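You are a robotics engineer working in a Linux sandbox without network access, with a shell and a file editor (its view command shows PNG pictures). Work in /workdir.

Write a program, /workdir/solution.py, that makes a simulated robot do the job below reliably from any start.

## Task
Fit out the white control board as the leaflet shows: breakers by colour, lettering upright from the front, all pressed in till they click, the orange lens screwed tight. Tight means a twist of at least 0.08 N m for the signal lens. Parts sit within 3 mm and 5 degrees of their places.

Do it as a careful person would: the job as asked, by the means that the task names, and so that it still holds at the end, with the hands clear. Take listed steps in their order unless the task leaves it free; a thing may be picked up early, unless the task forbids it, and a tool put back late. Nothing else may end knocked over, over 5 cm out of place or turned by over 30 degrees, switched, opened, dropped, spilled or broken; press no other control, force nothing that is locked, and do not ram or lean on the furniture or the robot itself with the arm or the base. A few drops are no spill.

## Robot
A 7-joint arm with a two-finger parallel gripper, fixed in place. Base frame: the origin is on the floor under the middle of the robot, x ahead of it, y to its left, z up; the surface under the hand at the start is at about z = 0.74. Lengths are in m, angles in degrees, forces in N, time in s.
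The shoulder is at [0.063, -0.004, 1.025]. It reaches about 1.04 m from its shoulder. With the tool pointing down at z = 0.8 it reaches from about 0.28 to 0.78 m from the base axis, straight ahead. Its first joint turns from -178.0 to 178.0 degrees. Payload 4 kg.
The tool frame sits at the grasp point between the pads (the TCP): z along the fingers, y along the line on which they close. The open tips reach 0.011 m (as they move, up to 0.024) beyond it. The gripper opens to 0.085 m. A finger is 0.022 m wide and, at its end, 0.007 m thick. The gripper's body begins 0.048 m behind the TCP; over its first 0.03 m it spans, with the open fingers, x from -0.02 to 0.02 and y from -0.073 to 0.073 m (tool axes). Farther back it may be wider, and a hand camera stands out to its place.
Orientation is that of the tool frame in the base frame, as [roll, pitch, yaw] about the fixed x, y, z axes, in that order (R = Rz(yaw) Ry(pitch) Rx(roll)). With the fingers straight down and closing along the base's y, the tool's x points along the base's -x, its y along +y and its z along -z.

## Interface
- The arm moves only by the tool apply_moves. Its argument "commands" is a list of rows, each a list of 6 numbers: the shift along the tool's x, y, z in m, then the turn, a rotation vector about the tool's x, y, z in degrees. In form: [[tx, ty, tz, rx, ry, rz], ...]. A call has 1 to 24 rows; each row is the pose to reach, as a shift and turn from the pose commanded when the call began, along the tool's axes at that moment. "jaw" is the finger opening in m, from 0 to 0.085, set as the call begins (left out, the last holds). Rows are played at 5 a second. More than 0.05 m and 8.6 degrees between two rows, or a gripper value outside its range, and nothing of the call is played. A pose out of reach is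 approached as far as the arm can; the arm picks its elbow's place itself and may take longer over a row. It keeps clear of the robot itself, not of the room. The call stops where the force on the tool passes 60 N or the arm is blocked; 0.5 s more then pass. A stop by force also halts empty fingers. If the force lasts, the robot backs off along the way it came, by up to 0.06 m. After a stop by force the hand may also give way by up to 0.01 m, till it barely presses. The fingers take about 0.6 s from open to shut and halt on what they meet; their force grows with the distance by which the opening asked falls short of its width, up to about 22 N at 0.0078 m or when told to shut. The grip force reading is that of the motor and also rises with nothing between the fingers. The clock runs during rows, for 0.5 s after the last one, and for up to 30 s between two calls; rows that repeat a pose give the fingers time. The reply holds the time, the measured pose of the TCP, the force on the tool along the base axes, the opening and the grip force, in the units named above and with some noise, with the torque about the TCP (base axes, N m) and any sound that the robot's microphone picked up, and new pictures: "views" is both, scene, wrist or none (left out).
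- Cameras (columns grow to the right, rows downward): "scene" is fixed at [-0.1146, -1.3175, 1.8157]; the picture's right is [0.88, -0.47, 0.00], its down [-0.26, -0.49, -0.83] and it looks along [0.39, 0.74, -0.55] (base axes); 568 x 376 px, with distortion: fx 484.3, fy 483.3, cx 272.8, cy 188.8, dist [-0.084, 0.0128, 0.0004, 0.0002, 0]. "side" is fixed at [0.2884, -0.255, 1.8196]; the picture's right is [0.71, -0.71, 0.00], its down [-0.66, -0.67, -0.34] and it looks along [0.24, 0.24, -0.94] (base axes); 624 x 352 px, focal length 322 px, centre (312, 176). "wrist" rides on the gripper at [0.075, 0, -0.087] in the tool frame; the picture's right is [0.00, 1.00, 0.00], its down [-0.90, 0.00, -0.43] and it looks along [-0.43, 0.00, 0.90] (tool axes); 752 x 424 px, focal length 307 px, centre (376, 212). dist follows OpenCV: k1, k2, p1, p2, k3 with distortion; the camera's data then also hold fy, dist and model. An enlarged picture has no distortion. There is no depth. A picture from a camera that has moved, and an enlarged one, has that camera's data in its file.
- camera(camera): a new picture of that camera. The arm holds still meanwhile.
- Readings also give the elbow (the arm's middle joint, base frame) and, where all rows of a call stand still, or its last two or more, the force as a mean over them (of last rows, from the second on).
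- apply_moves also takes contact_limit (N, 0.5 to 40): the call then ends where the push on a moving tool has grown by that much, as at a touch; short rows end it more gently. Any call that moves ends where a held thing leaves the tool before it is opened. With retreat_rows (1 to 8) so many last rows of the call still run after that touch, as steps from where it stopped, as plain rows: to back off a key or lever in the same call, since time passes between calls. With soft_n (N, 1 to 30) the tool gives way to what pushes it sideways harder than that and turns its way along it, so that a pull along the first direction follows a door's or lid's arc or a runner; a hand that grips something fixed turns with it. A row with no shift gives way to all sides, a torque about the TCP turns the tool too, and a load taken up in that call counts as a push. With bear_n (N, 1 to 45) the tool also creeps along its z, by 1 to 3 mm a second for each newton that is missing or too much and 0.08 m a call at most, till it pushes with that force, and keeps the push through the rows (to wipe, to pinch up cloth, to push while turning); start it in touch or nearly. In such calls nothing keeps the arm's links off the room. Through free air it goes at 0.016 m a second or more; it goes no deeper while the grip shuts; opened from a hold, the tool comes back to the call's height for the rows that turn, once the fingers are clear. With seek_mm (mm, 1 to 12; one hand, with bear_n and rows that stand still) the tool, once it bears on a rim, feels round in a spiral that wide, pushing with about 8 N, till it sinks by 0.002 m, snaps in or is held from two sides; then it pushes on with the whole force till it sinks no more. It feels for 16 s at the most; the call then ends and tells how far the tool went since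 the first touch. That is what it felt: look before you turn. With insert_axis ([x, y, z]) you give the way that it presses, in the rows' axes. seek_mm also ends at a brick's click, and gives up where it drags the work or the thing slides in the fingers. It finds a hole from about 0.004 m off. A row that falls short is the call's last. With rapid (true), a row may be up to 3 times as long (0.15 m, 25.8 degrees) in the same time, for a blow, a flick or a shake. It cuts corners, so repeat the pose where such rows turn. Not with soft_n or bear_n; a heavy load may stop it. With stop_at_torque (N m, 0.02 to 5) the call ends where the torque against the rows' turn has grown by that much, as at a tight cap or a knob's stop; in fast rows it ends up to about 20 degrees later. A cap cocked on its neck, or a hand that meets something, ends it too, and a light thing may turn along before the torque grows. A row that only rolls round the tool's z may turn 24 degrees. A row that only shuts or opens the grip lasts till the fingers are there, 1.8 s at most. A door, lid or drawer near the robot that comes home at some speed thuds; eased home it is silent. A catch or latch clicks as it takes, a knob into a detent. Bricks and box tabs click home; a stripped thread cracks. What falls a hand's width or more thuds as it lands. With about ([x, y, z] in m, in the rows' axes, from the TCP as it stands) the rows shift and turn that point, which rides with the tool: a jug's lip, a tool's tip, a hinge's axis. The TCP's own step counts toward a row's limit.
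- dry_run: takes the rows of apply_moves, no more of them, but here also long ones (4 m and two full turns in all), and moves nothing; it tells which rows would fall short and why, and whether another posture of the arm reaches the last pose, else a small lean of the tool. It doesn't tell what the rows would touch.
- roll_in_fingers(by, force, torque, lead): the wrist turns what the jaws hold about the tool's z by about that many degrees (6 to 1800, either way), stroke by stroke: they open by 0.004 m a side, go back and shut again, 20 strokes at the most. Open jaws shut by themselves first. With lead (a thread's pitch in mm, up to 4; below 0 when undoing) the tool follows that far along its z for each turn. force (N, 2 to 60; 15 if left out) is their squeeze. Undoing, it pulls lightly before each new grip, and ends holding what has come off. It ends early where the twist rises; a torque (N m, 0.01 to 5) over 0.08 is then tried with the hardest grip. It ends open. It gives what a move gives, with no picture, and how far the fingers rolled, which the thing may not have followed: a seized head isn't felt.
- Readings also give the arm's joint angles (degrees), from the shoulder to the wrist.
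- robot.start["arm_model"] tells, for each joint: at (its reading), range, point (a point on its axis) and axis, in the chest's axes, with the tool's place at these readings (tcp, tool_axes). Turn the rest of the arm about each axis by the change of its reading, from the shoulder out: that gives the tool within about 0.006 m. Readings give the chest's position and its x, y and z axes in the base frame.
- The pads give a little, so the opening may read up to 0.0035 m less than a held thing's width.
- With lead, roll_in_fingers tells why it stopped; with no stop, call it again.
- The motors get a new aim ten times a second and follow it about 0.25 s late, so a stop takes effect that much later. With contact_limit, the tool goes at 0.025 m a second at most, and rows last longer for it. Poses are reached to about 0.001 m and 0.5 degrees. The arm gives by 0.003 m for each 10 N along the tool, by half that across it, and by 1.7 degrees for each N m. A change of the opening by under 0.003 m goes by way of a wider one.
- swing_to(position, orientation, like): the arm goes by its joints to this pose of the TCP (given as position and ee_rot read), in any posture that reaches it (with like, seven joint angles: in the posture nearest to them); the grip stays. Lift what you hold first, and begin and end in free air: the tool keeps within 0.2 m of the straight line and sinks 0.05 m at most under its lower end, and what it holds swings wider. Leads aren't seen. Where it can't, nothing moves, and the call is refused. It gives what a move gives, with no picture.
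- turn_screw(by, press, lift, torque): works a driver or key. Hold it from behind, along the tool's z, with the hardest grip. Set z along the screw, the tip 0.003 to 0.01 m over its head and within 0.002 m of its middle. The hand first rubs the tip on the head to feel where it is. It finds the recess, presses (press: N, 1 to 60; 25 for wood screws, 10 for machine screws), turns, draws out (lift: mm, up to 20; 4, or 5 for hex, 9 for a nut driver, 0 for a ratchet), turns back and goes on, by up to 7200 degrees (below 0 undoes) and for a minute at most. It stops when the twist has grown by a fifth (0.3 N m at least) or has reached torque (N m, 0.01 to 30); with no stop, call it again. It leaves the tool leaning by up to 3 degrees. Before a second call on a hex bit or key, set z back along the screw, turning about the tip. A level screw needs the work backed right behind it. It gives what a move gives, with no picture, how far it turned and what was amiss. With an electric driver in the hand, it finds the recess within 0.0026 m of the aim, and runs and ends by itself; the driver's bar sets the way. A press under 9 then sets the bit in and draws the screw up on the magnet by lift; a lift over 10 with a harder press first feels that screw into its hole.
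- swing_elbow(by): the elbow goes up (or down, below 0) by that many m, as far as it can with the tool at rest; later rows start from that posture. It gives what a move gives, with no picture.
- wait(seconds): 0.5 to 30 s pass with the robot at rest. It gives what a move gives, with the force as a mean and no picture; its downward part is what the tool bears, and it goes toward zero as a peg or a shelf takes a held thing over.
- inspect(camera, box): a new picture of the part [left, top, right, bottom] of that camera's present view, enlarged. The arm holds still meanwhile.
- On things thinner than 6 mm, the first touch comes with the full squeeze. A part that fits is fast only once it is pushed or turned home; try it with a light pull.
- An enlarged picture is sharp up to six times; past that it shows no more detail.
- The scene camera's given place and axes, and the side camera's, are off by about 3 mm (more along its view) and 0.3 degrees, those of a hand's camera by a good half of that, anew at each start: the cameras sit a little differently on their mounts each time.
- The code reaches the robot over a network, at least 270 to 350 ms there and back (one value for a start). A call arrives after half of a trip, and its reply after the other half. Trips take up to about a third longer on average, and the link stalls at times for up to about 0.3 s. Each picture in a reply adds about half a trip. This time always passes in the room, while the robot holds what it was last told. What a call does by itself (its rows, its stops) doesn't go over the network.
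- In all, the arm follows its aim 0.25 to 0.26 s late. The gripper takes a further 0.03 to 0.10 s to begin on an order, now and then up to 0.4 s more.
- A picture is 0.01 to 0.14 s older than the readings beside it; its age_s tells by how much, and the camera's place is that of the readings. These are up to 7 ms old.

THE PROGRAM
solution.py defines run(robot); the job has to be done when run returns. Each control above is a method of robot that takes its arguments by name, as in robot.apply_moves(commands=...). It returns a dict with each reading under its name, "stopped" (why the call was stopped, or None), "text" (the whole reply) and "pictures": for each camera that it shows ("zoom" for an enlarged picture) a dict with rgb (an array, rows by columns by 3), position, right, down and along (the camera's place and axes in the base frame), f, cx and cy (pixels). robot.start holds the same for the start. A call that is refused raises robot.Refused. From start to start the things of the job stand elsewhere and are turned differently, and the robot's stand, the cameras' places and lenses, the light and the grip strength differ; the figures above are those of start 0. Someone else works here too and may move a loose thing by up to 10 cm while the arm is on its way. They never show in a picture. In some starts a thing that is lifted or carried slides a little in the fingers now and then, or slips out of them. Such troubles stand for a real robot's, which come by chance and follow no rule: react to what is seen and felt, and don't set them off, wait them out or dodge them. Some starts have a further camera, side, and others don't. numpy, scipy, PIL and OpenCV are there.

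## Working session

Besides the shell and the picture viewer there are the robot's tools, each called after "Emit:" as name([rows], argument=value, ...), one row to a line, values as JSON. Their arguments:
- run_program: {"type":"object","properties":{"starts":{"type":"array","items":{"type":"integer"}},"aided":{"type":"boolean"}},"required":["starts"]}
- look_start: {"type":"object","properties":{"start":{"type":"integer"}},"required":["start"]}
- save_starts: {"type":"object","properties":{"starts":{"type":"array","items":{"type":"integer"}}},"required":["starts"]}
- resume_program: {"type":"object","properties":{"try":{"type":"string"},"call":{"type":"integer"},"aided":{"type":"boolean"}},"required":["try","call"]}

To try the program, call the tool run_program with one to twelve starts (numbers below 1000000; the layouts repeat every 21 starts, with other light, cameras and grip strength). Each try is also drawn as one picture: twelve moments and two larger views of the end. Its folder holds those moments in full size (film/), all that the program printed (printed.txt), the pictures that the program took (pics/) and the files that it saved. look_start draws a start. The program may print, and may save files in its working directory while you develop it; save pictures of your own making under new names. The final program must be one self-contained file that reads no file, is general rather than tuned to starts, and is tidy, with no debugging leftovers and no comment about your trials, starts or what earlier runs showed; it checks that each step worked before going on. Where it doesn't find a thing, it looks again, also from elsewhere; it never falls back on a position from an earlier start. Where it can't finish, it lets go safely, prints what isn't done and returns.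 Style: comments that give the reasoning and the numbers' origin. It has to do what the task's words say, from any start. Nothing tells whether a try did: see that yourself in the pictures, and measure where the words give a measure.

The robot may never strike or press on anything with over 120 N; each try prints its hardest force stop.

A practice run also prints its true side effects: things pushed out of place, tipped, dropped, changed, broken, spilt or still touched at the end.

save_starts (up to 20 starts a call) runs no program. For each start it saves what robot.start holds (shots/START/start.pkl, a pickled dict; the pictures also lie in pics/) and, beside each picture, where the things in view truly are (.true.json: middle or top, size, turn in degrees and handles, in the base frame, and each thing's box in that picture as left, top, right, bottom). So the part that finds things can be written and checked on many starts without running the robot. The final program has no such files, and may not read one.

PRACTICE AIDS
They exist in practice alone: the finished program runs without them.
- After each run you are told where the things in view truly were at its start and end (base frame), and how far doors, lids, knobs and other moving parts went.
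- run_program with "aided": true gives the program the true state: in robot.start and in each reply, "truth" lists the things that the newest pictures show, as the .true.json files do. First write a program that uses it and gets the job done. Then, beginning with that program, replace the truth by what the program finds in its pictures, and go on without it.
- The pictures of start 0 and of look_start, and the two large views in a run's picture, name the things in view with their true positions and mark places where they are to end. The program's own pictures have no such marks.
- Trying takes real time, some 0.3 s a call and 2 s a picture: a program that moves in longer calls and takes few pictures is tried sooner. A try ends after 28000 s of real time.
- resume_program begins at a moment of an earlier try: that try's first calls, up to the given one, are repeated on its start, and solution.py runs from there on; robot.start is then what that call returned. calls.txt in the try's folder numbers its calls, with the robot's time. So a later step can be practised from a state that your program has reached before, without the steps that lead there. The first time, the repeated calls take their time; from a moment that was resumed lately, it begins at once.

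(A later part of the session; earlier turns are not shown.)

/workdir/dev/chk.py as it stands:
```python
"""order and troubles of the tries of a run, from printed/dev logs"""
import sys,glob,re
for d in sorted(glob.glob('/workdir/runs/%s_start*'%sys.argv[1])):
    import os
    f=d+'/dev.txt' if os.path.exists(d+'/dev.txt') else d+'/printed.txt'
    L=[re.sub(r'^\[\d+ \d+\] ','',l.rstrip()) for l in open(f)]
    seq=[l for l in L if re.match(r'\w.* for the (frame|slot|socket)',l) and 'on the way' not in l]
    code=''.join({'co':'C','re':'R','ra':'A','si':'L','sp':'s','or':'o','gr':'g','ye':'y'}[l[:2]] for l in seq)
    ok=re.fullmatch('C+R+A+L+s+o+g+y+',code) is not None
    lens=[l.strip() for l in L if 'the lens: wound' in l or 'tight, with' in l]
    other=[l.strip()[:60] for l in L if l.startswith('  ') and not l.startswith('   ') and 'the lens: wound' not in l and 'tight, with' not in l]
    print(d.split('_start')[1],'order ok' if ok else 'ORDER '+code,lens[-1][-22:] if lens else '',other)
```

Emit:
run_program(starts=[116,117,119,122,123,124,125,126,127,128,130,131])

```text
start 116: the program ran to its end; ended at 544 s after 241 calls; force stops 0; side effects: none; picture: runs/030_start116/film.png
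truly, at the start (base frame, m): orange breaker middle [0.512, 0.345, 0.77], turned -90.0 degrees; green breaker middle [0.512, -0.165, 0.77], turned -90.0 degrees; yellow breaker middle [0.512, 0.465, 0.77], turned -90.0 degrees; orange breaker middle [0.512, -0.205, 0.77], turned -90.0 degrees; orange breaker middle [0.512, 0.425, 0.77], turned -90.0 degrees; yellow breaker middle [0.512, -0.245, 0.77], turned -90.0 degrees; green breaker middle [0.512, 0.385, 0.77], turned -90.0 degrees; orange breaker middle [0.512, -0.125, 0.77], turned -90.0 degrees; speed controller middle [0.741, 0.471, 0.763], turned 165.0 degrees; speed controller middle [0.52, 0.519, 0.761], turned 21.0 degrees; speed controller middle [0.413, -0.235, 0.752], turned 54.0 degrees; speed controller middle [0.614, -0.286, 0.763], turned 20.0 degrees; robot computer middle [0.601, 0.38, 0.763], turned 156.0 degrees; voltage regulator middle [0.797, -0.294, 0.75], turned -107.0 degrees; robot radio middle [0.777, -0.192, 0.76], turned 160.0 degrees; signal lens middle [0.695, -0.264, 0.77], turned -43.0 degrees
truly, at the end (base frame, m): orange breaker middle [0.61, 0.149, 0.791], turned -90.0 degrees; green breaker middle [0.55, 0.097, 0.791], turned -90.0 degrees; yellow breaker middle [0.55, 0.123, 0.791], turned -90.0 degrees; orange breaker middle [0.55, 0.071, 0.791], turned -90.0 degrees; orange breaker middle [0.55, 0.149, 0.791], turned -90.0 degrees; yellow breaker middle [0.61, 0.097, 0.791], turned -91.0 degrees; green breaker middle [0.61, 0.123, 0.791], turned -90.0 degrees; orange breaker middle [0.61, 0.071, 0.791], turned -90.0 degrees; speed controller middle [0.612, 0.232, 0.772], turned 90.0 degrees; speed controller middle [0.546, 0.232, 0.772], turned 90.0 degrees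; speed controller middle [0.546, -0.012, 0.772], turned 90.0 degrees; speed controller middle [0.612, -0.012, 0.772], turned 90.0 degrees; robot computer middle [0.706, 0.232, 0.772], turned -90.0 degrees; voltage regulator middle [0.706, 0.142, 0.77], turned -90.0 degrees; robot radio middle [0.706, 0.058, 0.77], turned -90.0 degrees; signal lens middle [0.706, -0.033, 0.79], turned 146.0 degrees
computer for the frame at (126, 122)
regulator for the frame at (126, 32)
radio for the frame at (126, -52)
signal lens for the socket at (126, -143)
  tight, with a twist of 0.22 N m
speed controller for the frame at (32, 122)
speed controller for the frame at (32, -122)
speed controller for the frame at (-34, 122)
speed controller for the frame at (-34, -122)
orange breaker for the slot at (30, 39)
orange breaker for the slot at (30, -39)
orange breaker for the slot at (-30, 39)
orange breaker for the slot at (-30, -39)
green breaker for the slot at (30, 13)
green breaker for the slot at (-30, -13)
yellow breaker for the slot at (30, -13)
yellow breaker for the slot at (-30, 13)
All 16 parts are in.

start 117: the program ran to its end; ended at 616 s after 270 calls; force stops 0; side effects: none; picture: runs/030_start117/film.png
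truly, at the start (base frame, m): orange breaker middle [0.512, 0.095, 0.77], turned -90.0 degrees; green breaker middle [0.512, -0.415, 0.77], turned -90.0 degrees; yellow breaker middle [0.512, 0.215, 0.77], turned -90.0 degrees; orange breaker middle [0.512, -0.455, 0.77], turned -90.0 degrees; orange breaker middle [0.457, 0.198, 0.75], turned 177.0 degrees; yellow breaker middle [0.512, -0.495, 0.77], turned -90.0 degrees; green breaker middle [0.512, 0.135, 0.77], turned -90.0 degrees; orange breaker middle [0.512, -0.375, 0.77], turned -90.0 degrees; speed controller middle [0.505, 0.299, 0.752], turned 47.0 degrees; speed controller middle [0.59, 0.296, 0.758], turned 71.0 degrees; speed controller middle [0.417, -0.258, 0.752], turned -58.0 degrees; speed controller middle [0.766, -0.416, 0.763], turned 120.0 degrees; robot computer middle [0.763, 0.178, 0.763], turned 35.0 degrees; voltage regulator middle [0.597, -0.405, 0.761], turned -150.0 degrees; robot radio middle [0.434, -0.343, 0.756], turned -13.0 degrees; signal lens middle [0.63, -0.499, 0.77], turned 152.0 degrees
truly, at the end (base frame, m): orange breaker middle [0.61, -0.101, 0.791], turned -90.0 degrees; green breaker middle [0.55, -0.153, 0.791], turned -90.0 degrees; yellow breaker middle [0.55, -0.127, 0.791], turned -90.0 degrees; orange breaker middle [0.55, -0.101, 0.791], turned -90.0 degrees; orange breaker middle [0.55, -0.179, 0.791], turned -90.0 degrees; yellow breaker middle [0.61, -0.153, 0.791], turned -91.0 degrees; green breaker middle [0.61, -0.127, 0.791], turned -90.0 degrees; orange breaker middle [0.61, -0.179, 0.791], turned -90.0 degrees; speed controller middle [0.546, -0.018, 0.772], turned 90.0 degrees; speed controller middle [0.546, -0.262, 0.772], turned 90.0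 degrees; speed controller middle [0.612, -0.018, 0.772], turned -90.0 degrees; speed controller middle [0.612, -0.262, 0.772], turned 90.0 degrees; robot computer middle [0.706, -0.018, 0.772], turned -90.0 degrees; voltage regulator middle [0.706, -0.108, 0.77], turned -90.0 degrees; robot radio middle [0.706, -0.192, 0.77], turned -90.0 degrees; signal lens middle [0.706, -0.283, 0.79], turned -122.0 degrees
computer for the frame at (126, 122)
regulator for the frame at (126, 32)
radio for the frame at (126, -52)
signal lens for the socket at (126, -143)
  tight, with a twist of 0.31 N m
speed controller for the frame at (32, 122)
speed controller for the frame at (32, -122)
  trouble: stopped in row 7: the held thing left the tool; the commanded pose is now the measured one
speed controller for the frame at (32, -122)
speed controller for the frame at (-34, 122)
speed controller for the frame at (-34, -122)
orange breaker for the slot at (30, 39)
orange breaker for the slot at (30, -39)
orange breaker for the slot at (-30, 39)
orange breaker for the bench at (-170, 300), on the way
orange breaker for the slot at (-30, -39)
green breaker for the slot at (30, 13)
green breaker for the slot at (-30, -13)
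yellow breaker for the slot at (30, -13)
yellow breaker for the slot at (-30, 13)
All 16 parts are in.

start 119: the program ran to its end; ended at 619 s after 268 calls; force stops 0; side effects: none; picture: runs/030_start119/film.png
truly, at the start (base frame, m): orange breaker middle [0.495, 0.305, 0.756], turned -106.0 degrees; green breaker middle [0.512, -0.165, 0.77], turned -90.0 degrees; yellow breaker middle [0.512, 0.465, 0.77], turned -90.0 degrees; orange breaker middle [0.512, -0.205, 0.77], turned -90.0 degrees; orange breaker middle [0.512, 0.425, 0.77], turned -90.0 degrees; yellow breaker middle [0.512, -0.245, 0.77], turned -90.0 degrees; green breaker middle [0.512, 0.385, 0.77], turned -90.0 degrees; orange breaker middle [0.512, -0.125, 0.77], turned -90.0 degrees; speed controller middle [0.725, 0.475, 0.763], turned 122.0 degrees; speed controller middle [0.422, 0.155, 0.752], turned 92.0 degrees; speed controller middle [0.649, -0.126, 0.763], turned -135.0 degrees; speed controller middle [0.67, -0.32, 0.758], turned 103.0 degrees; robot computer middle [0.607, 0.519, 0.761], turned 160.0 degrees; voltage regulator middle [0.818, -0.142, 0.75], turned -22.0 degrees; robot radio middle [0.419, -0.139, 0.75], turned -27.0 degrees; signal lens middle [0.64, -0.245, 0.77], turned -90.0 degrees
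truly, at the end (base frame, m): orange breaker middle [0.55, 0.071, 0.791], turned 90.0 degrees; green breaker middle [0.55, 0.097, 0.791], turned -90.0 degrees; yellow breaker middle [0.55, 0.123, 0.791], turned -90.0 degrees; orange breaker middle [0.61, 0.071, 0.791], turned -90.0 degrees; orange breaker middle [0.55, 0.149, 0.791], turned -90.0 degrees; yellow breaker middle [0.61, 0.097, 0.791], turned -90.0 degrees; green breaker middle [0.61, 0.123, 0.791], turned -90.0 degrees; orange breaker middle [0.61, 0.149, 0.791], turned -90.0 degrees; speed controller middle [0.546, 0.232, 0.772], turned 90.0 degrees; speed controller middle [0.612, 0.232, 0.772], turned 90.0 degrees; speed controller middle [0.612, -0.012, 0.772], turned -90.0 degrees; speed controller middle [0.546, -0.012, 0.772], turned 90.0 degrees; robot computer middle [0.706, 0.232, 0.772], turned -90.0 degrees; voltage regulator middle [0.706, 0.142, 0.77], turned -90.0 degrees; robot radio middle [0.706, 0.058, 0.77], turned -90.0 degrees; signal lens middle [0.706, -0.033, 0.79], turned 65.0 degrees
computer for the bench at (-170, 300), on the way
  trouble: the computer is not where it was
computer for the frame at (126, 122)
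regulator for the frame at (126, 32)
radio for the frame at (126, -52)
signal lens for the socket at (126, -143)
  tight, with a twist of 0.24 N m
speed controller for the frame at (32, 122)
speed controller for the frame at (32, -122)
speed controller for the frame at (-34, 122)
speed controller for the frame at (-34, -122)
orange breaker for the slot at (30, 39)
orange breaker for the slot at (30, -39)
orange breaker for the slot at (-30, 39)
orange breaker for the bench at (-170, 200), on the way
orange breaker for the slot at (-30, -39)
green breaker for the slot at (30, 13)
green breaker for the slot at (-30, -13)
yellow breaker for the slot at (30, -13)
yellow breaker for the slot at (-30, 13)
All 16 parts are in.

start 122: the program ran to its end; ended at 566 s after 243 calls; force stops 0; side effects: none; picture: runs/030_start122/film.png
truly, at the start (base frame, m): orange breaker middle [0.512, 0.245, 0.77], turned -90.0 degrees; green breaker middle [0.512, -0.265, 0.77], turned -90.0 degrees; yellow breaker middle [0.512, 0.365, 0.77], turned -90.0 degrees; orange breaker middle [0.512, -0.305, 0.77], turned -90.0 degrees; orange breaker middle [0.512, 0.325, 0.77], turned -90.0 degrees; yellow breaker middle [0.512, -0.345, 0.77], turned -90.0 degrees; green breaker middle [0.512, 0.285, 0.77], turned -90.0 degrees; orange breaker middle [0.512, -0.225, 0.77], turned -90.0 degrees; speed controller middle [0.663, 0.326, 0.763], turned -174.0 degrees; speed controller middle [0.413, 0.247, 0.752], turned -92.0 degrees; speed controller middle [0.465, -0.408, 0.759], turned 115.0 degrees; speed controller middle [0.713, -0.267, 0.763], turned -174.0 degrees; robot computer middle [0.759, 0.291, 0.763], turned 10.0 degrees; voltage regulator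 middle [0.555, -0.431, 0.75], turned 66.0 degrees; robot radio middle [0.811, -0.294, 0.75], turned -22.0 degrees; signal lens middle [0.693, -0.336, 0.77], turned -66.0 degrees
truly, at the end (base frame, m): orange breaker middle [0.61, 0.049, 0.791], turned -90.0 degrees; green breaker middle [0.55, -0.003, 0.791], turned -90.0 degrees; yellow breaker middle [0.55, 0.023, 0.791], turned -90.0 degrees; orange breaker middle [0.55, -0.029, 0.791], turned -90.0 degrees; orange breaker middle [0.55, 0.049, 0.791], turned -90.0 degrees; yellow breaker middle [0.61, -0.003, 0.791], turned -90.0 degrees; green breaker middle [0.61, 0.023, 0.791], turned -90.0 degrees; orange breaker middle [0.61, -0.029, 0.791], turned -90.0 degrees; speed controller middle [0.612, 0.132, 0.772], turned -90.0 degrees; speed controller middle [0.546, 0.132, 0.772], turned -90.0 degrees; speed controller middle [0.546, -0.112, 0.772], turned 90.0 degrees; speed controller middle [0.612, -0.112, 0.772], turned 90.0 degrees; robot computer middle [0.706, 0.132, 0.772], turned -90.0 degrees; voltage regulator middle [0.706, 0.042, 0.77], turned -90.0 degrees; robot radio middle [0.706, -0.042, 0.77], turned -90.0 degrees; signal lens middle [0.706, -0.133, 0.79], turned 99.0 degrees
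computer for the frame at (126, 122)
regulator for the frame at (126, 32)
radio for the frame at (126, -52)
signal lens for the socket at (126, -143)
  tight, with a twist of 0.30 N m
speed controller for the frame at (32, 122)
speed controller for the frame at (32, -122)
speed controller for the frame at (-34, 122)
speed controller for the frame at (-34, -122)
orange breaker for the slot at (30, 39)
orange breaker for the slot at (30, -39)
orange breaker for the slot at (-30, 39)
orange breaker for the slot at (-30, -39)
green breaker for the slot at (30, 13)
green breaker for the slot at (-30, -13)
yellow breaker for the slot at (30, -13)
yellow breaker for the slot at (-30, 13)
All 16 parts are in.

start 123: the program ran to its end; ended at 609 s after 272 calls; force stops 0; side effects: none; picture: runs/030_start123/film.png
truly, at the start (base frame, m): orange breaker middle [0.415, 0.168, 0.745], turned -175.0 degrees; green breaker middle [0.512, -0.365, 0.77], turned -90.0 degrees; yellow breaker middle [0.512, 0.265, 0.77], turned -90.0 degrees; orange breaker middle [0.512, -0.405, 0.77], turned -90.0 degrees; orange breaker middle [0.512, 0.225, 0.77], turned -90.0 degrees; yellow breaker middle [0.512, -0.445, 0.77], turned -90.0 degrees; green breaker middle [0.512, 0.185, 0.77], turned -90.0 degrees; orange breaker middle [0.512, -0.325, 0.77], turned -90.0 degrees; speed controller middle [0.58, 0.17, 0.763], turned -86.0 degrees; speed controller middle [0.612, 0.289, 0.763], turned -12.0 degrees; speed controller middle [0.42, -0.379, 0.752], turned 91.0 degrees; speed controller middle [0.569, -0.349, 0.763], turned 65.0 degrees; robot computer middle [0.718, 0.213, 0.763], turned 5.0 degrees; voltage regulator middle [0.751, -0.417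, 0.761], turned 45.0 degrees; robot radio middle [0.529, -0.53, 0.756], turned -127.0 degrees; signal lens middle [0.64, -0.445, 0.77], turned -90.0 degrees
truly, at the end (base frame, m): orange breaker middle [0.55, -0.129, 0.791], turned 91.0 degrees; green breaker middle [0.55, -0.103, 0.791], turned -90.0 degrees; yellow breaker middle [0.55, -0.077, 0.791], turned -90.0 degrees; orange breaker middle [0.61, -0.129, 0.791], turned -90.0 degrees; orange breaker middle [0.55, -0.051, 0.791], turned -90.0 degrees; yellow breaker middle [0.61, -0.103, 0.791], turned -90.0 degrees; green breaker middle [0.61, -0.077, 0.791], turned -90.0 degrees; orange breaker middle [0.61, -0.051, 0.791], turned -90.0 degrees; speed controller middle [0.612, 0.032, 0.772], turned -90.0 degrees; speed controller middle [0.546, 0.032, 0.772], turned -90.0 degrees; speed controller middle [0.546, -0.212, 0.772], turned 90.0 degrees; speed controller middle [0.612, -0.212, 0.772], turned 90.0 degrees; robot computer middle [0.706, 0.032, 0.772], turned -90.0 degrees; voltage regulator middle [0.706, -0.058, 0.77], turned -90.0 degrees; robot radio middle [0.706, -0.142, 0.77], turned -90.0 degrees; signal lens middle [0.706, -0.233, 0.79], turned 57.0 degrees
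computer for the frame at (126, 122)
regulator for the bench at (-170, -100), on the way
regulator for the frame at (126, 32)
radio for the frame at (126, -52)
signal lens for the socket at (126, -143)
  tight, with a twist of 0.27 N m
speed controller for the frame at (32, 122)
speed controller for the frame at (32, -122)
speed controller for the frame at (-34, 122)
speed controller for the frame at (-34, -122)
orange breaker for the slot at (30, 39)
orange breaker for the slot at (30, -39)
orange breaker for the slot at (-30, 39)
orange breaker for the slot at (-30, -39)
green breaker for the slot at (30, 13)
green breaker for the slot at (-30, -13)
yellow breaker for the slot at (30, -13)
yellow breaker for the slot at (-30, 13)
All 16 parts are in.

start 124: the program ran to its end; ended at 624 s after 265 calls; force stops 0; side effects: none; picture: runs/030_start124/film.png
truly, at the start (base frame, m): orange breaker middle [0.512, 0.145, 0.77], turned -90.0 degrees; green breaker middle [0.512, -0.365, 0.77], turned -90.0 degrees; yellow breaker middle [0.512, 0.265, 0.77], turned -90.0 degrees; orange breaker middle [0.512, -0.405, 0.77], turned -90.0 degrees; orange breaker middle [0.512, 0.225, 0.77], turned -90.0 degrees; yellow breaker middle [0.512, -0.445, 0.77], turned -90.0 degrees; green breaker middle [0.512, 0.185, 0.77], turned -90.0 degrees; orange breaker middle [0.512, -0.325, 0.77], turned -90.0 degrees; speed controller middle [0.702, 0.287, 0.763], turned -144.0 degrees; speed controller middle [0.436, 0.185, 0.752], turned -59.0 degrees; speed controller middle [0.711, -0.519, 0.758], turned 35.0 degrees; speed controller middle [0.534, -0.544, 0.752], turned -49.0 degrees; robot computer middle [0.591, 0.297, 0.763], turned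 32.0 degrees; voltage regulator middle [0.789, -0.372, 0.75], turned 88.0 degrees; robot radio middle [0.638, -0.325, 0.761], turned 91.0 degrees; signal lens middle [0.64, -0.445, 0.77], turned -90.0 degrees
truly, at the end (base frame, m): orange breaker middle [0.61, -0.051, 0.791], turned -90.0 degrees; green breaker middle [0.55, -0.103, 0.791], turned -90.0 degrees; yellow breaker middle [0.55, -0.077, 0.791], turned -90.0 degrees; orange breaker middle [0.55, -0.129, 0.791], turned -90.0 degrees; orange breaker middle [0.55, -0.051, 0.791], turned -90.0 degrees; yellow breaker middle [0.61, -0.103, 0.791], turned -90.0 degrees; green breaker middle [0.61, -0.077, 0.791], turned -90.0 degrees; orange breaker middle [0.61, -0.129, 0.791], turned -90.0 degrees; speed controller middle [0.546, 0.032, 0.772], turned -90.0 degrees; speed controller middle [0.612, 0.032, 0.772], turned -90.0 degrees; speed controller middle [0.546, -0.212, 0.772], turned -90.0 degrees; speed controller middle [0.612, -0.212, 0.772], turned -90.0 degrees; robot computer middle [0.706, 0.032, 0.772], turned -90.0 degrees; voltage regulator middle [0.706, -0.058, 0.77], turned -90.0 degrees; robot radio middle [0.706, -0.142, 0.77], turned -90.0 degrees; signal lens middle [0.706, -0.233, 0.79], turned 42.0 degrees
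computer for the frame at (126, 122)
regulator for the bench at (-170, -300), on the way
regulator for the frame at (126, 32)
radio for the frame at (126, -52)
signal lens for the socket at (126, -143)
  tight, with a twist of 0.22 N m
speed controller for the frame at (32, 122)
speed controller for the frame at (32, -122)
speed controller for the frame at (-34, 122)
speed controller for the frame at (-34, -122)
orange breaker for the slot at (30, 39)
orange breaker for the slot at (30, -39)
orange breaker for the slot at (-30, 39)
orange breaker for the slot at (-30, -39)
green breaker for the slot at (30, 13)
green breaker for the slot at (-30, -13)
yellow breaker for the slot at (30, -13)
yellow breaker for the slot at (-30, 13)
All 16 parts are in.

start 125: the program ran to its end; ended at 658 s after 292 calls; force stops 0; side effects: none; picture: runs/030_start125/film.png
truly, at the start (base frame, m): orange breaker middle [0.519, 0.165, 0.756], turned 126.0 degrees; green breaker middle [0.512, -0.315, 0.77], turned -90.0 degrees; yellow breaker middle [0.512, 0.315, 0.77], turned -90.0 degrees; orange breaker middle [0.512, -0.355, 0.77], turned -90.0 degrees; orange breaker middle [0.512, 0.275, 0.77], turned -90.0 degrees; yellow breaker middle [0.512, -0.395, 0.77], turned -90.0 degrees; green breaker middle [0.512, 0.235, 0.77], turned -90.0 degrees; orange breaker middle [0.512, -0.275, 0.77], turned -90.0 degrees; speed controller middle [0.581, 0.353, 0.763], turned 22.0 degrees; speed controller middle [0.7, 0.193, 0.763], turned -69.0 degrees; speed controller middle [0.431, -0.246, 0.752], turned -47.0 degrees; speed controller middle [0.801, -0.356, 0.752], turned -100.0 degrees; robot computer middle [0.422, 0.18, 0.758], turned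 -42.0 degrees; voltage regulator middle [0.601, -0.465, 0.756], turned 40.0 degrees; robot radio middle [0.792, -0.457, 0.757], turned -75.0 degrees; signal lens middle [0.64, -0.395, 0.77], turned -90.0 degrees
truly, at the end (base frame, m): orange breaker middle [0.55, -0.079, 0.791], turned -90.0 degrees; green breaker middle [0.55, -0.053, 0.791], turned -90.0 degrees; yellow breaker middle [0.55, -0.027, 0.791], turned -90.0 degrees; orange breaker middle [0.61, -0.079, 0.791], turned -90.0 degrees; orange breaker middle [0.55, -0.001, 0.791], turned -90.0 degrees; yellow breaker middle [0.61, -0.053, 0.791], turned -90.0 degrees; green breaker middle [0.61, -0.027, 0.791], turned -90.0 degrees; orange breaker middle [0.61, -0.001, 0.791], turned -90.0 degrees; speed controller middle [0.546, 0.082, 0.772], turned 90.0 degrees; speed controller middle [0.612, 0.082, 0.772], turned -90.0 degrees; speed controller middle [0.612, -0.162, 0.772], turned -90.0 degrees; speed controller middle [0.546, -0.162, 0.772], turned 90.0 degrees; robot computer middle [0.706, 0.082, 0.772], turned -90.0 degrees; voltage regulator middle [0.706, -0.008, 0.77], turned -91.0 degrees; robot radio middle [0.706, -0.092, 0.77], turned -90.0 degrees; signal lens middle [0.706, -0.183, 0.79], turned 73.0 degrees
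computer for the frame at (126, 122)
regulator for the bench at (-210, -300), on the way
regulator for the frame at (126, 32)
radio for the bench at (50, -240), on the way
radio for the frame at (126, -52)
signal lens for the socket at (126, -143)
  tight, with a twist of 0.21 N m
speed controller for the frame at (32, 122)
speed controller for the frame at (32, -122)
speed controller for the frame at (-34, 122)
speed controller for the frame at (-34, -122)
orange breaker for the slot at (30, 39)
orange breaker for the slot at (30, -39)
orange breaker for the slot at (-30, 39)
orange breaker for the bench at (-170, 300), on the way
orange breaker for the slot at (-30, -39)
green breaker for the slot at (30, 13)
green breaker for the slot at (-30, -13)
yellow breaker for the slot at (30, -13)
yellow breaker for the slot at (-30, 13)
All 16 parts are in.

start 126: the program ran to its end; ended at 589 s after 247 calls; force stops 0; side effects: none; picture: runs/030_start126/film.png
truly, at the start (base frame, m): orange breaker middle [0.512, 0.245, 0.77], turned -90.0 degrees; green breaker middle [0.512, -0.265, 0.77], turned -90.0 degrees; yellow breaker middle [0.512, 0.365, 0.77], turned -90.0 degrees; orange breaker middle [0.512, -0.305, 0.77], turned -90.0 degrees; orange breaker middle [0.512, 0.325, 0.77], turned -90.0 degrees; yellow breaker middle [0.512, -0.345, 0.77], turned -90.0 degrees; green breaker middle [0.512, 0.285, 0.77], turned -90.0 degrees; orange breaker middle [0.512, -0.225, 0.77], turned -90.0 degrees; speed controller middle [0.58, 0.362, 0.763], turned 11.0 degrees; speed controller middle [0.613, 0.283, 0.763], turned -4.0 degrees; speed controller middle [0.665, -0.422, 0.758], turned -79.0 degrees; speed controller middle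 [0.758, -0.368, 0.763], turned 1.0 degrees; robot computer middle [0.683, 0.381, 0.763], turned -143.0 degrees; voltage regulator middle [0.474, -0.401, 0.757], turned 179.0 degrees; robot radio middle [0.748, -0.265, 0.761], turned -63.0 degrees; signal lens middle [0.665, -0.333, 0.77], turned 16.0 degrees
truly, at the end (base frame, m): orange breaker middle [0.61, 0.049, 0.791], turned -90.0 degrees; green breaker middle [0.55, -0.003, 0.791], turned -90.0 degrees; yellow breaker middle [0.55, 0.023, 0.791], turned -90.0 degrees; orange breaker middle [0.55, -0.029, 0.791], turned -90.0 degrees; orange breaker middle [0.55, 0.049, 0.791], turned -90.0 degrees; yellow breaker middle [0.61, -0.003, 0.791], turned -90.0 degrees; green breaker middle [0.61, 0.023, 0.791], turned -91.0 degrees; orange breaker middle [0.61, -0.029, 0.791], turned -90.0 degrees; speed controller middle [0.546, 0.132, 0.772], turned 90.0 degrees; speed controller middle [0.612, 0.132, 0.772], turned 90.0 degrees; speed controller middle [0.546, -0.112, 0.772], turned -90.0 degrees; speed controller middle [0.612, -0.112, 0.772], turned -90.0 degrees; robot computer middle [0.706, 0.132, 0.772], turned -90.0 degrees; voltage regulator middle [0.706, 0.042, 0.77], turned -90.0 degrees; robot radio middle [0.706, -0.042, 0.77], turned -90.0 degrees; signal lens middle [0.706, -0.133, 0.79], turned 89.0 degrees
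computer for the frame at (126, 122)
regulator for the frame at (126, 32)
radio for the frame at (126, -52)
signal lens for the socket at (126, -143)
  tight, with a twist of 0.26 N m
speed controller for the frame at (32, 122)
speed controller for the frame at (32, -122)
speed controller for the frame at (-34, 122)
speed controller for the frame at (-34, -122)
orange breaker for the slot at (30, 39)
orange breaker for the slot at (30, -39)
orange breaker for the slot at (-30, 39)
orange breaker for the slot at (-30, -39)
green breaker for the slot at (30, 13)
green breaker for the slot at (-30, -13)
yellow breaker for the slot at (30, -13)
yellow breaker for the slot at (-30, 13)
All 16 parts are in.

start 127: the program ran to its end; ended at 703 s after 294 calls; force stops 0; side effects: none; picture: runs/030_start127/film.png
truly, at the start (base frame, m): orange breaker middle [0.622, 0.159, 0.756], turned 138.0 degrees; green breaker middle [0.612, -0.315, 0.77], turned -90.0 degrees; yellow breaker middle [0.612, 0.315, 0.77], turned -90.0 degrees; orange breaker middle [0.612, -0.355, 0.77], turned -90.0 degrees; orange breaker middle [0.612, 0.275, 0.77], turned -90.0 degrees; yellow breaker middle [0.612, -0.395, 0.77], turned -90.0 degrees; green breaker middle [0.614, 0.215, 0.768], turned -78.0 degrees; orange breaker middle [0.612, -0.275, 0.77], turned -90.0 degrees; speed controller middle [0.9, 0.265, 0.752], turned -94.0 degrees; speed controller middle [0.605, 0.387, 0.759], turned -41.0 degrees; speed controller middle [0.525, -0.333, 0.752], turned 89.0 degrees; speed controller middle [0.552, -0.187, 0.759], turned -106.0 degrees; robot computer middle [0.723, 0.232, 0.763], turned 104.0 degrees; voltage regulator middle [0.553, -0.409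, 0.756], turned 86.0 degrees; robot radio middle [0.685, -0.453, 0.759], turned -131.0 degrees; signal lens middle [0.766, -0.402, 0.77], turned 86.0 degrees
truly, at the end (base frame, m): orange breaker middle [0.65, -0.079, 0.791], turned -90.0 degrees; green breaker middle [0.65, -0.053, 0.791], turned -90.0 degrees; yellow breaker middle [0.65, -0.027, 0.791], turned -90.0 degrees; orange breaker middle [0.71, -0.079, 0.791], turned -90.0 degrees; orange breaker middle [0.65, -0.001, 0.791], turned -90.0 degrees; yellow breaker middle [0.71, -0.053, 0.791], turned -90.0 degrees; green breaker middle [0.71, -0.027, 0.791], turned -91.0 degrees; orange breaker middle [0.71, -0.001, 0.791], turned -90.0 degrees; speed controller middle [0.712, 0.082, 0.772], turned -90.0 degrees; speed controller middle [0.646, 0.082, 0.772], turned -90.0 degrees; speed controller middle [0.646, -0.162, 0.772], turned 90.0 degrees; speed controller middle [0.712, -0.162, 0.772], turned -90.0 degrees; robot computer middle [0.806, 0.082, 0.772], turned -90.0 degrees; voltage regulator middle [0.806, -0.008, 0.77], turned -90.0 degrees; robot radio middle [0.806, -0.092, 0.77], turned -90.0 degrees; signal lens middle [0.806, -0.183, 0.79], turned 53.0 degrees
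computer for the frame at (126, 122)
regulator for the frame at (126, 32)
radio for the frame at (126, -52)
signal lens for the socket at (126, -143)
  tight, with a twist of 0.18 N m
speed controller for the bench at (-170, 300), on the way
speed controller for the frame at (32, 122)
speed controller for the frame at (32, -122)
speed controller for the frame at (-34, 122)
speed controller for the frame at (-34, -122)
orange breaker for the slot at (30, 39)
orange breaker for the slot at (30, -39)
orange breaker for the slot at (-30, 39)
orange breaker for the slot at (-30, -39)
green breaker for the slot at (30, 13)
green breaker for the slot at (-30, -13)
yellow breaker for the slot at (30, -13)
yellow breaker for the slot at (-30, 13)
All 16 parts are in.

start 128: the program ran to its end; ended at 604 s after 254 calls; force stops 0; side effects: none; picture: runs/030_start128/film.png
truly, at the start (base frame, m): orange breaker middle [0.512, 0.195, 0.77], turned -90.0 degrees; green breaker middle [0.512, -0.315, 0.77], turned -90.0 degrees; yellow breaker middle [0.512, 0.315, 0.77], turned -90.0 degrees; orange breaker middle [0.512, -0.355, 0.77], turned -90.0 degrees; orange breaker middle [0.512, 0.275, 0.77], turned -90.0 degrees; yellow breaker middle [0.512, -0.395, 0.77], turned -90.0 degrees; green breaker middle [0.512, 0.235, 0.77], turned -90.0 degrees; orange breaker middle [0.512, -0.275, 0.77], turned -90.0 degrees; speed controller middle [0.468, 0.375, 0.758], turned 36.0 degrees; speed controller middle [0.426, 0.047, 0.752], turned -92.0 degrees; speed controller middle [0.422, -0.211, 0.752], turned 46.0 degrees; speed controller middle [0.457, -0.364, 0.758], turned -90.0 degrees; robot computer middle [0.589, 0.221, 0.763], turned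 100.0 degrees; voltage regulator middle [0.785, -0.314, 0.757], turned -64.0 degrees; robot radio middle [0.534, -0.465, 0.75], turned 4.0 degrees; signal lens middle [0.64, -0.395, 0.77], turned -90.0 degrees
truly, at the end (base frame, m): orange breaker middle [0.61, -0.001, 0.791], turned -90.0 degrees; green breaker middle [0.55, -0.053, 0.791], turned -90.0 degrees; yellow breaker middle [0.55, -0.027, 0.791], turned -90.0 degrees; orange breaker middle [0.55, -0.079, 0.791], turned -90.0 degrees; orange breaker middle [0.55, -0.001, 0.791], turned -90.0 degrees; yellow breaker middle [0.61, -0.053, 0.791], turned -91.0 degrees; green breaker middle [0.61, -0.027, 0.791], turned -90.0 degrees; orange breaker middle [0.61, -0.079, 0.791], turned -90.0 degrees; speed controller middle [0.546, 0.082, 0.772], turned 90.0 degrees; speed controller middle [0.612, 0.082, 0.772], turned -90.0 degrees; speed controller middle [0.612, -0.162, 0.772], turned 90.0 degrees; speed controller middle [0.546, -0.162, 0.772], turned -90.0 degrees; robot computer middle [0.706, 0.082, 0.772], turned -90.0 degrees; voltage regulator middle [0.706, -0.008, 0.77], turned -90.0 degrees; robot radio middle [0.706, -0.092, 0.77], turned -90.0 degrees; signal lens middle [0.706, -0.183, 0.79], turned 96.0 degrees
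computer for the frame at (126, 122)
regulator for the bench at (50, -240), on the way
regulator for the frame at (126, 32)
radio for the frame at (126, -52)
signal lens for the socket at (126, -143)
  tight, with a twist of 0.16 N m
speed controller for the frame at (32, 122)
speed controller for the frame at (32, -122)
speed controller for the frame at (-34, 122)
speed controller for the frame at (-34, -122)
orange breaker for the slot at (30, 39)
orange breaker for the slot at (30, -39)
orange breaker for the slot at (-30, 39)
orange breaker for the slot at (-30, -39)
green breaker for the slot at (30, 13)
green breaker for the slot at (-30, -13)
yellow breaker for the slot at (30, -13)
yellow breaker for the slot at (-30, 13)
All 16 parts are in.

start 130: the program ran to its end; ended at 634 s after 272 calls; force stops 0; side effects: none; picture: runs/030_start130/film.png
truly, at the start (base frame, m): orange breaker middle [0.492, 0.12, 0.756], turned -123.0 degrees; green breaker middle [0.512, -0.365, 0.77], turned -90.0 degrees; yellow breaker middle [0.512, 0.265, 0.77], turned -90.0 degrees; orange breaker middle [0.512, -0.405, 0.77], turned -90.0 degrees; orange breaker middle [0.512, 0.225, 0.77], turned -90.0 degrees; yellow breaker middle [0.512, -0.445, 0.77], turned -90.0 degrees; green breaker middle [0.512, 0.185, 0.77], turned -90.0 degrees; orange breaker middle [0.512, -0.325, 0.77], turned -90.0 degrees; speed controller middle [0.617, 0.203, 0.763], turned -15.0 degrees; speed controller middle [0.752, 0.207, 0.763], turned 130.0 degrees; speed controller middle [0.418, -0.053, 0.752], turned 67.0 degrees; speed controller middle [0.428, -0.433, 0.752], turned 88.0 degrees; robot computer middle [0.633, 0.296, 0.763], turned 47.0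 degrees; voltage regulator middle [0.806, -0.342, 0.75], turned 175.0 degrees; robot radio middle [0.537, -0.533, 0.75], turned -124.0 degrees; signal lens middle [0.64, -0.445, 0.77], turned -90.0 degrees
truly, at the end (base frame, m): orange breaker middle [0.55, -0.129, 0.791], turned 90.0 degrees; green breaker middle [0.55, -0.103, 0.791], turned -90.0 degrees; yellow breaker middle [0.55, -0.077, 0.791], turned -90.0 degrees; orange breaker middle [0.61, -0.129, 0.791], turned -90.0 degrees; orange breaker middle [0.55, -0.051, 0.791], turned -90.0 degrees; yellow breaker middle [0.61, -0.103, 0.791], turned -90.0 degrees; green breaker middle [0.61, -0.077, 0.791], turned -90.0 degrees; orange breaker middle [0.61, -0.051, 0.791], turned -90.0 degrees; speed controller middle [0.612, 0.032, 0.772], turned -90.0 degrees; speed controller middle [0.546, 0.032, 0.772], turned 90.0 degrees; speed controller middle [0.612, -0.212, 0.772], turned 90.0 degrees; speed controller middle [0.546, -0.212, 0.772], turned 90.0 degrees; robot computer middle [0.706, 0.032, 0.772], turned -90.0 degrees; voltage regulator middle [0.706, -0.058, 0.77], turned -90.0 degrees; robot radio middle [0.706, -0.142, 0.77], turned -90.0 degrees; signal lens middle [0.706, -0.233, 0.79], turned -29.0 degrees
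computer for the frame at (126, 122)
regulator for the frame at (126, 32)
radio for the frame at (126, -52)
signal lens for the socket at (126, -143)
  tight, with a twist of 0.45 N m
speed controller for the frame at (32, 122)
speed controller for the frame at (32, -122)
speed controller for the frame at (-34, 122)
speed controller for the frame at (-34, -122)
orange breaker for the slot at (30, 39)
orange breaker for the slot at (30, -39)
orange breaker for the slot at (-30, 39)
orange breaker for the bench at (-170, 200), on the way
orange breaker for the slot at (-30, -39)
green breaker for the slot at (30, 13)
green breaker for the slot at (-30, -13)
yellow breaker for the slot at (30, -13)
yellow breaker for the slot at (-30, 13)
All 16 parts are in.

start 131: the program ran to its end; ended at 669 s after 288 calls; force stops 0; side effects: none; picture: runs/030_start131/film.png
truly, at the start (base frame, m): orange breaker middle [0.526, 0.116, 0.756], turned -104.0 degrees; green breaker middle [0.512, -0.365, 0.77], turned -90.0 degrees; yellow breaker middle [0.512, 0.265, 0.77], turned -90.0 degrees; orange breaker middle [0.512, -0.405, 0.77], turned -90.0 degrees; orange breaker middle [0.512, 0.225, 0.77], turned -90.0 degrees; yellow breaker middle [0.55, -0.445, 0.756], turned -180.0 degrees; green breaker middle [0.512, 0.185, 0.77], turned -90.0 degrees; orange breaker middle [0.512, -0.325, 0.77], turned -90.0 degrees; speed controller middle [0.709, 0.172, 0.763], turned -104.0 degrees; speed controller middle [0.608, 0.195, 0.763], turned 146.0 degrees; speed controller middle [0.425, -0.319, 0.752], turned 175.0 degrees; speed controller middle [0.617, -0.324, 0.763], turned 149.0 degrees; robot computer middle [0.696, 0.296, 0.763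], turned 131.0 degrees; voltage regulator middle [0.422, -0.433, 0.75], turned 51.0 degrees; robot radio middle [0.429, -0.238, 0.756], turned -39.0 degrees; signal lens middle [0.636, -0.454, 0.77], turned 36.0 degrees
truly, at the end (base frame, m): orange breaker middle [0.55, -0.129, 0.791], turned -90.0 degrees; green breaker middle [0.55, -0.103, 0.791], turned -90.0 degrees; yellow breaker middle [0.61, -0.103, 0.791], turned -90.0 degrees; orange breaker middle [0.61, -0.129, 0.791], turned -90.0 degrees; orange breaker middle [0.55, -0.051, 0.791], turned -90.0 degrees; yellow breaker middle [0.55, -0.077, 0.791], turned -90.0 degrees; green breaker middle [0.61, -0.077, 0.791], turned -90.0 degrees; orange breaker middle [0.61, -0.051, 0.791], turned -90.0 degrees; speed controller middle [0.546, 0.032, 0.772], turned -90.0 degrees; speed controller middle [0.612, 0.032, 0.772], turned 90.0 degrees; speed controller middle [0.546, -0.212, 0.772], turned 90.0 degrees; speed controller middle [0.612, -0.212, 0.772], turned 90.0 degrees; robot computer middle [0.706, 0.032, 0.772], turned -90.0 degrees; voltage regulator middle [0.706, -0.058, 0.77], turned -91.0 degrees; robot radio middle [0.706, -0.142, 0.77], turned -90.0 degrees; signal lens middle [0.706, -0.233, 0.79], turned -31.0 degrees
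computer for the frame at (126, 122)
regulator for the frame at (126, 32)
radio for the frame at (126, -52)
signal lens for the socket at (126, -143)
  tight, with a twist of 0.16 N m
speed controller for the frame at (32, 122)
speed controller for the frame at (32, -122)
speed controller for the frame at (-34, 122)
speed controller for the frame at (-34, -122)
orange breaker for the slot at (30, 39)
orange breaker for the slot at (30, -39)
orange breaker for the slot at (-30, 39)
orange breaker for the slot at (-30, -39)
green breaker for the slot at (30, 13)
green breaker for the slot at (-30, -13)
yellow breaker for the slot at (30, -13)
yellow breaker for the bench at (-210, -300), on the way
yellow breaker for the holder at (-68, -235), on the way
yellow breaker for the slot at (-30, 13)
All 16 parts are in.
```

```bash
cd /workdir && cat src/[a-z]_*.py | cmp - solution.py && echo "solution.py = clean build"; python3 dev/chk.py 030 | cut -c1-150; ls runs/030_start117/pics | tail -4; ls runs/030_start117/film | tail -3
```

```text
solution.py = clean build
116 order ok th a twist of 0.22 N m []
117 order ok th a twist of 0.31 N m ['trouble: stopped in row 7: the held thing left the tool; the']
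119 order ok th a twist of 0.24 N m ['trouble: the computer is not where it was']
122 order ok th a twist of 0.30 N m []
123 order ok th a twist of 0.27 N m []
124 order ok th a twist of 0.22 N m []
125 order ok th a twist of 0.21 N m []
126 order ok th a twist of 0.26 N m []
127 order ok th a twist of 0.18 N m []
128 order ok th a twist of 0.16 N m []
130 order ok th a twist of 0.45 N m []
131 order ok th a twist of 0.16 N m []
311_wrist.json
311_wrist.png
312_wrist.json
312_wrist.png
09_411s.png
10_510s.png
11_616s.png
```

View /workdir/runs/030_start117/film.png

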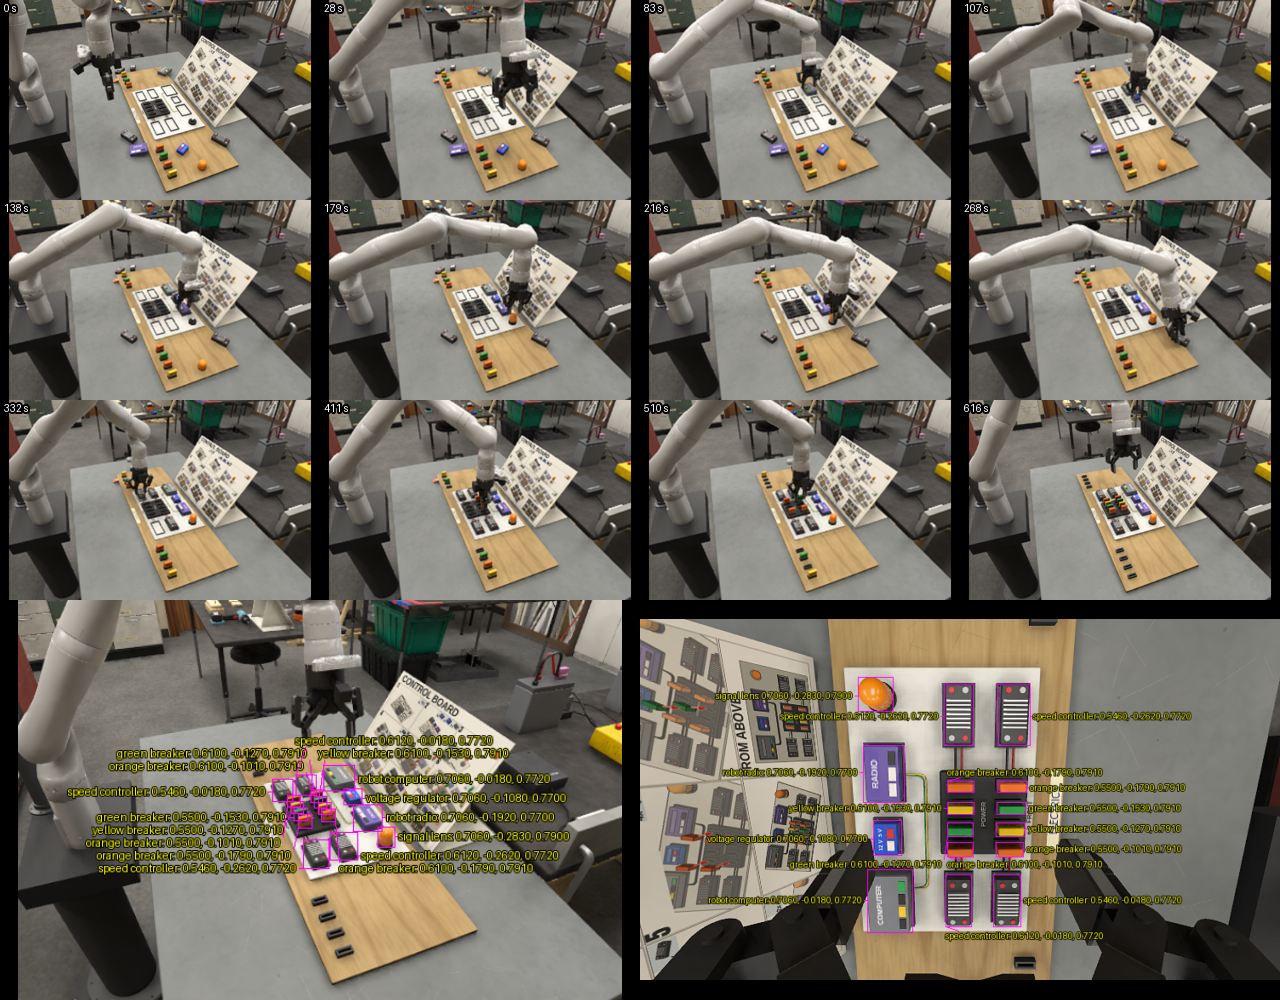

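```bash
cd /workdir && cat src/[a-z]_*.py | diff -q - solution.py && echo same && wc -l solution.py && ls runs | tail -5
```

```text
same
2419 solution.py
030_start126
030_start127
030_start128
030_start130
030_start131
```

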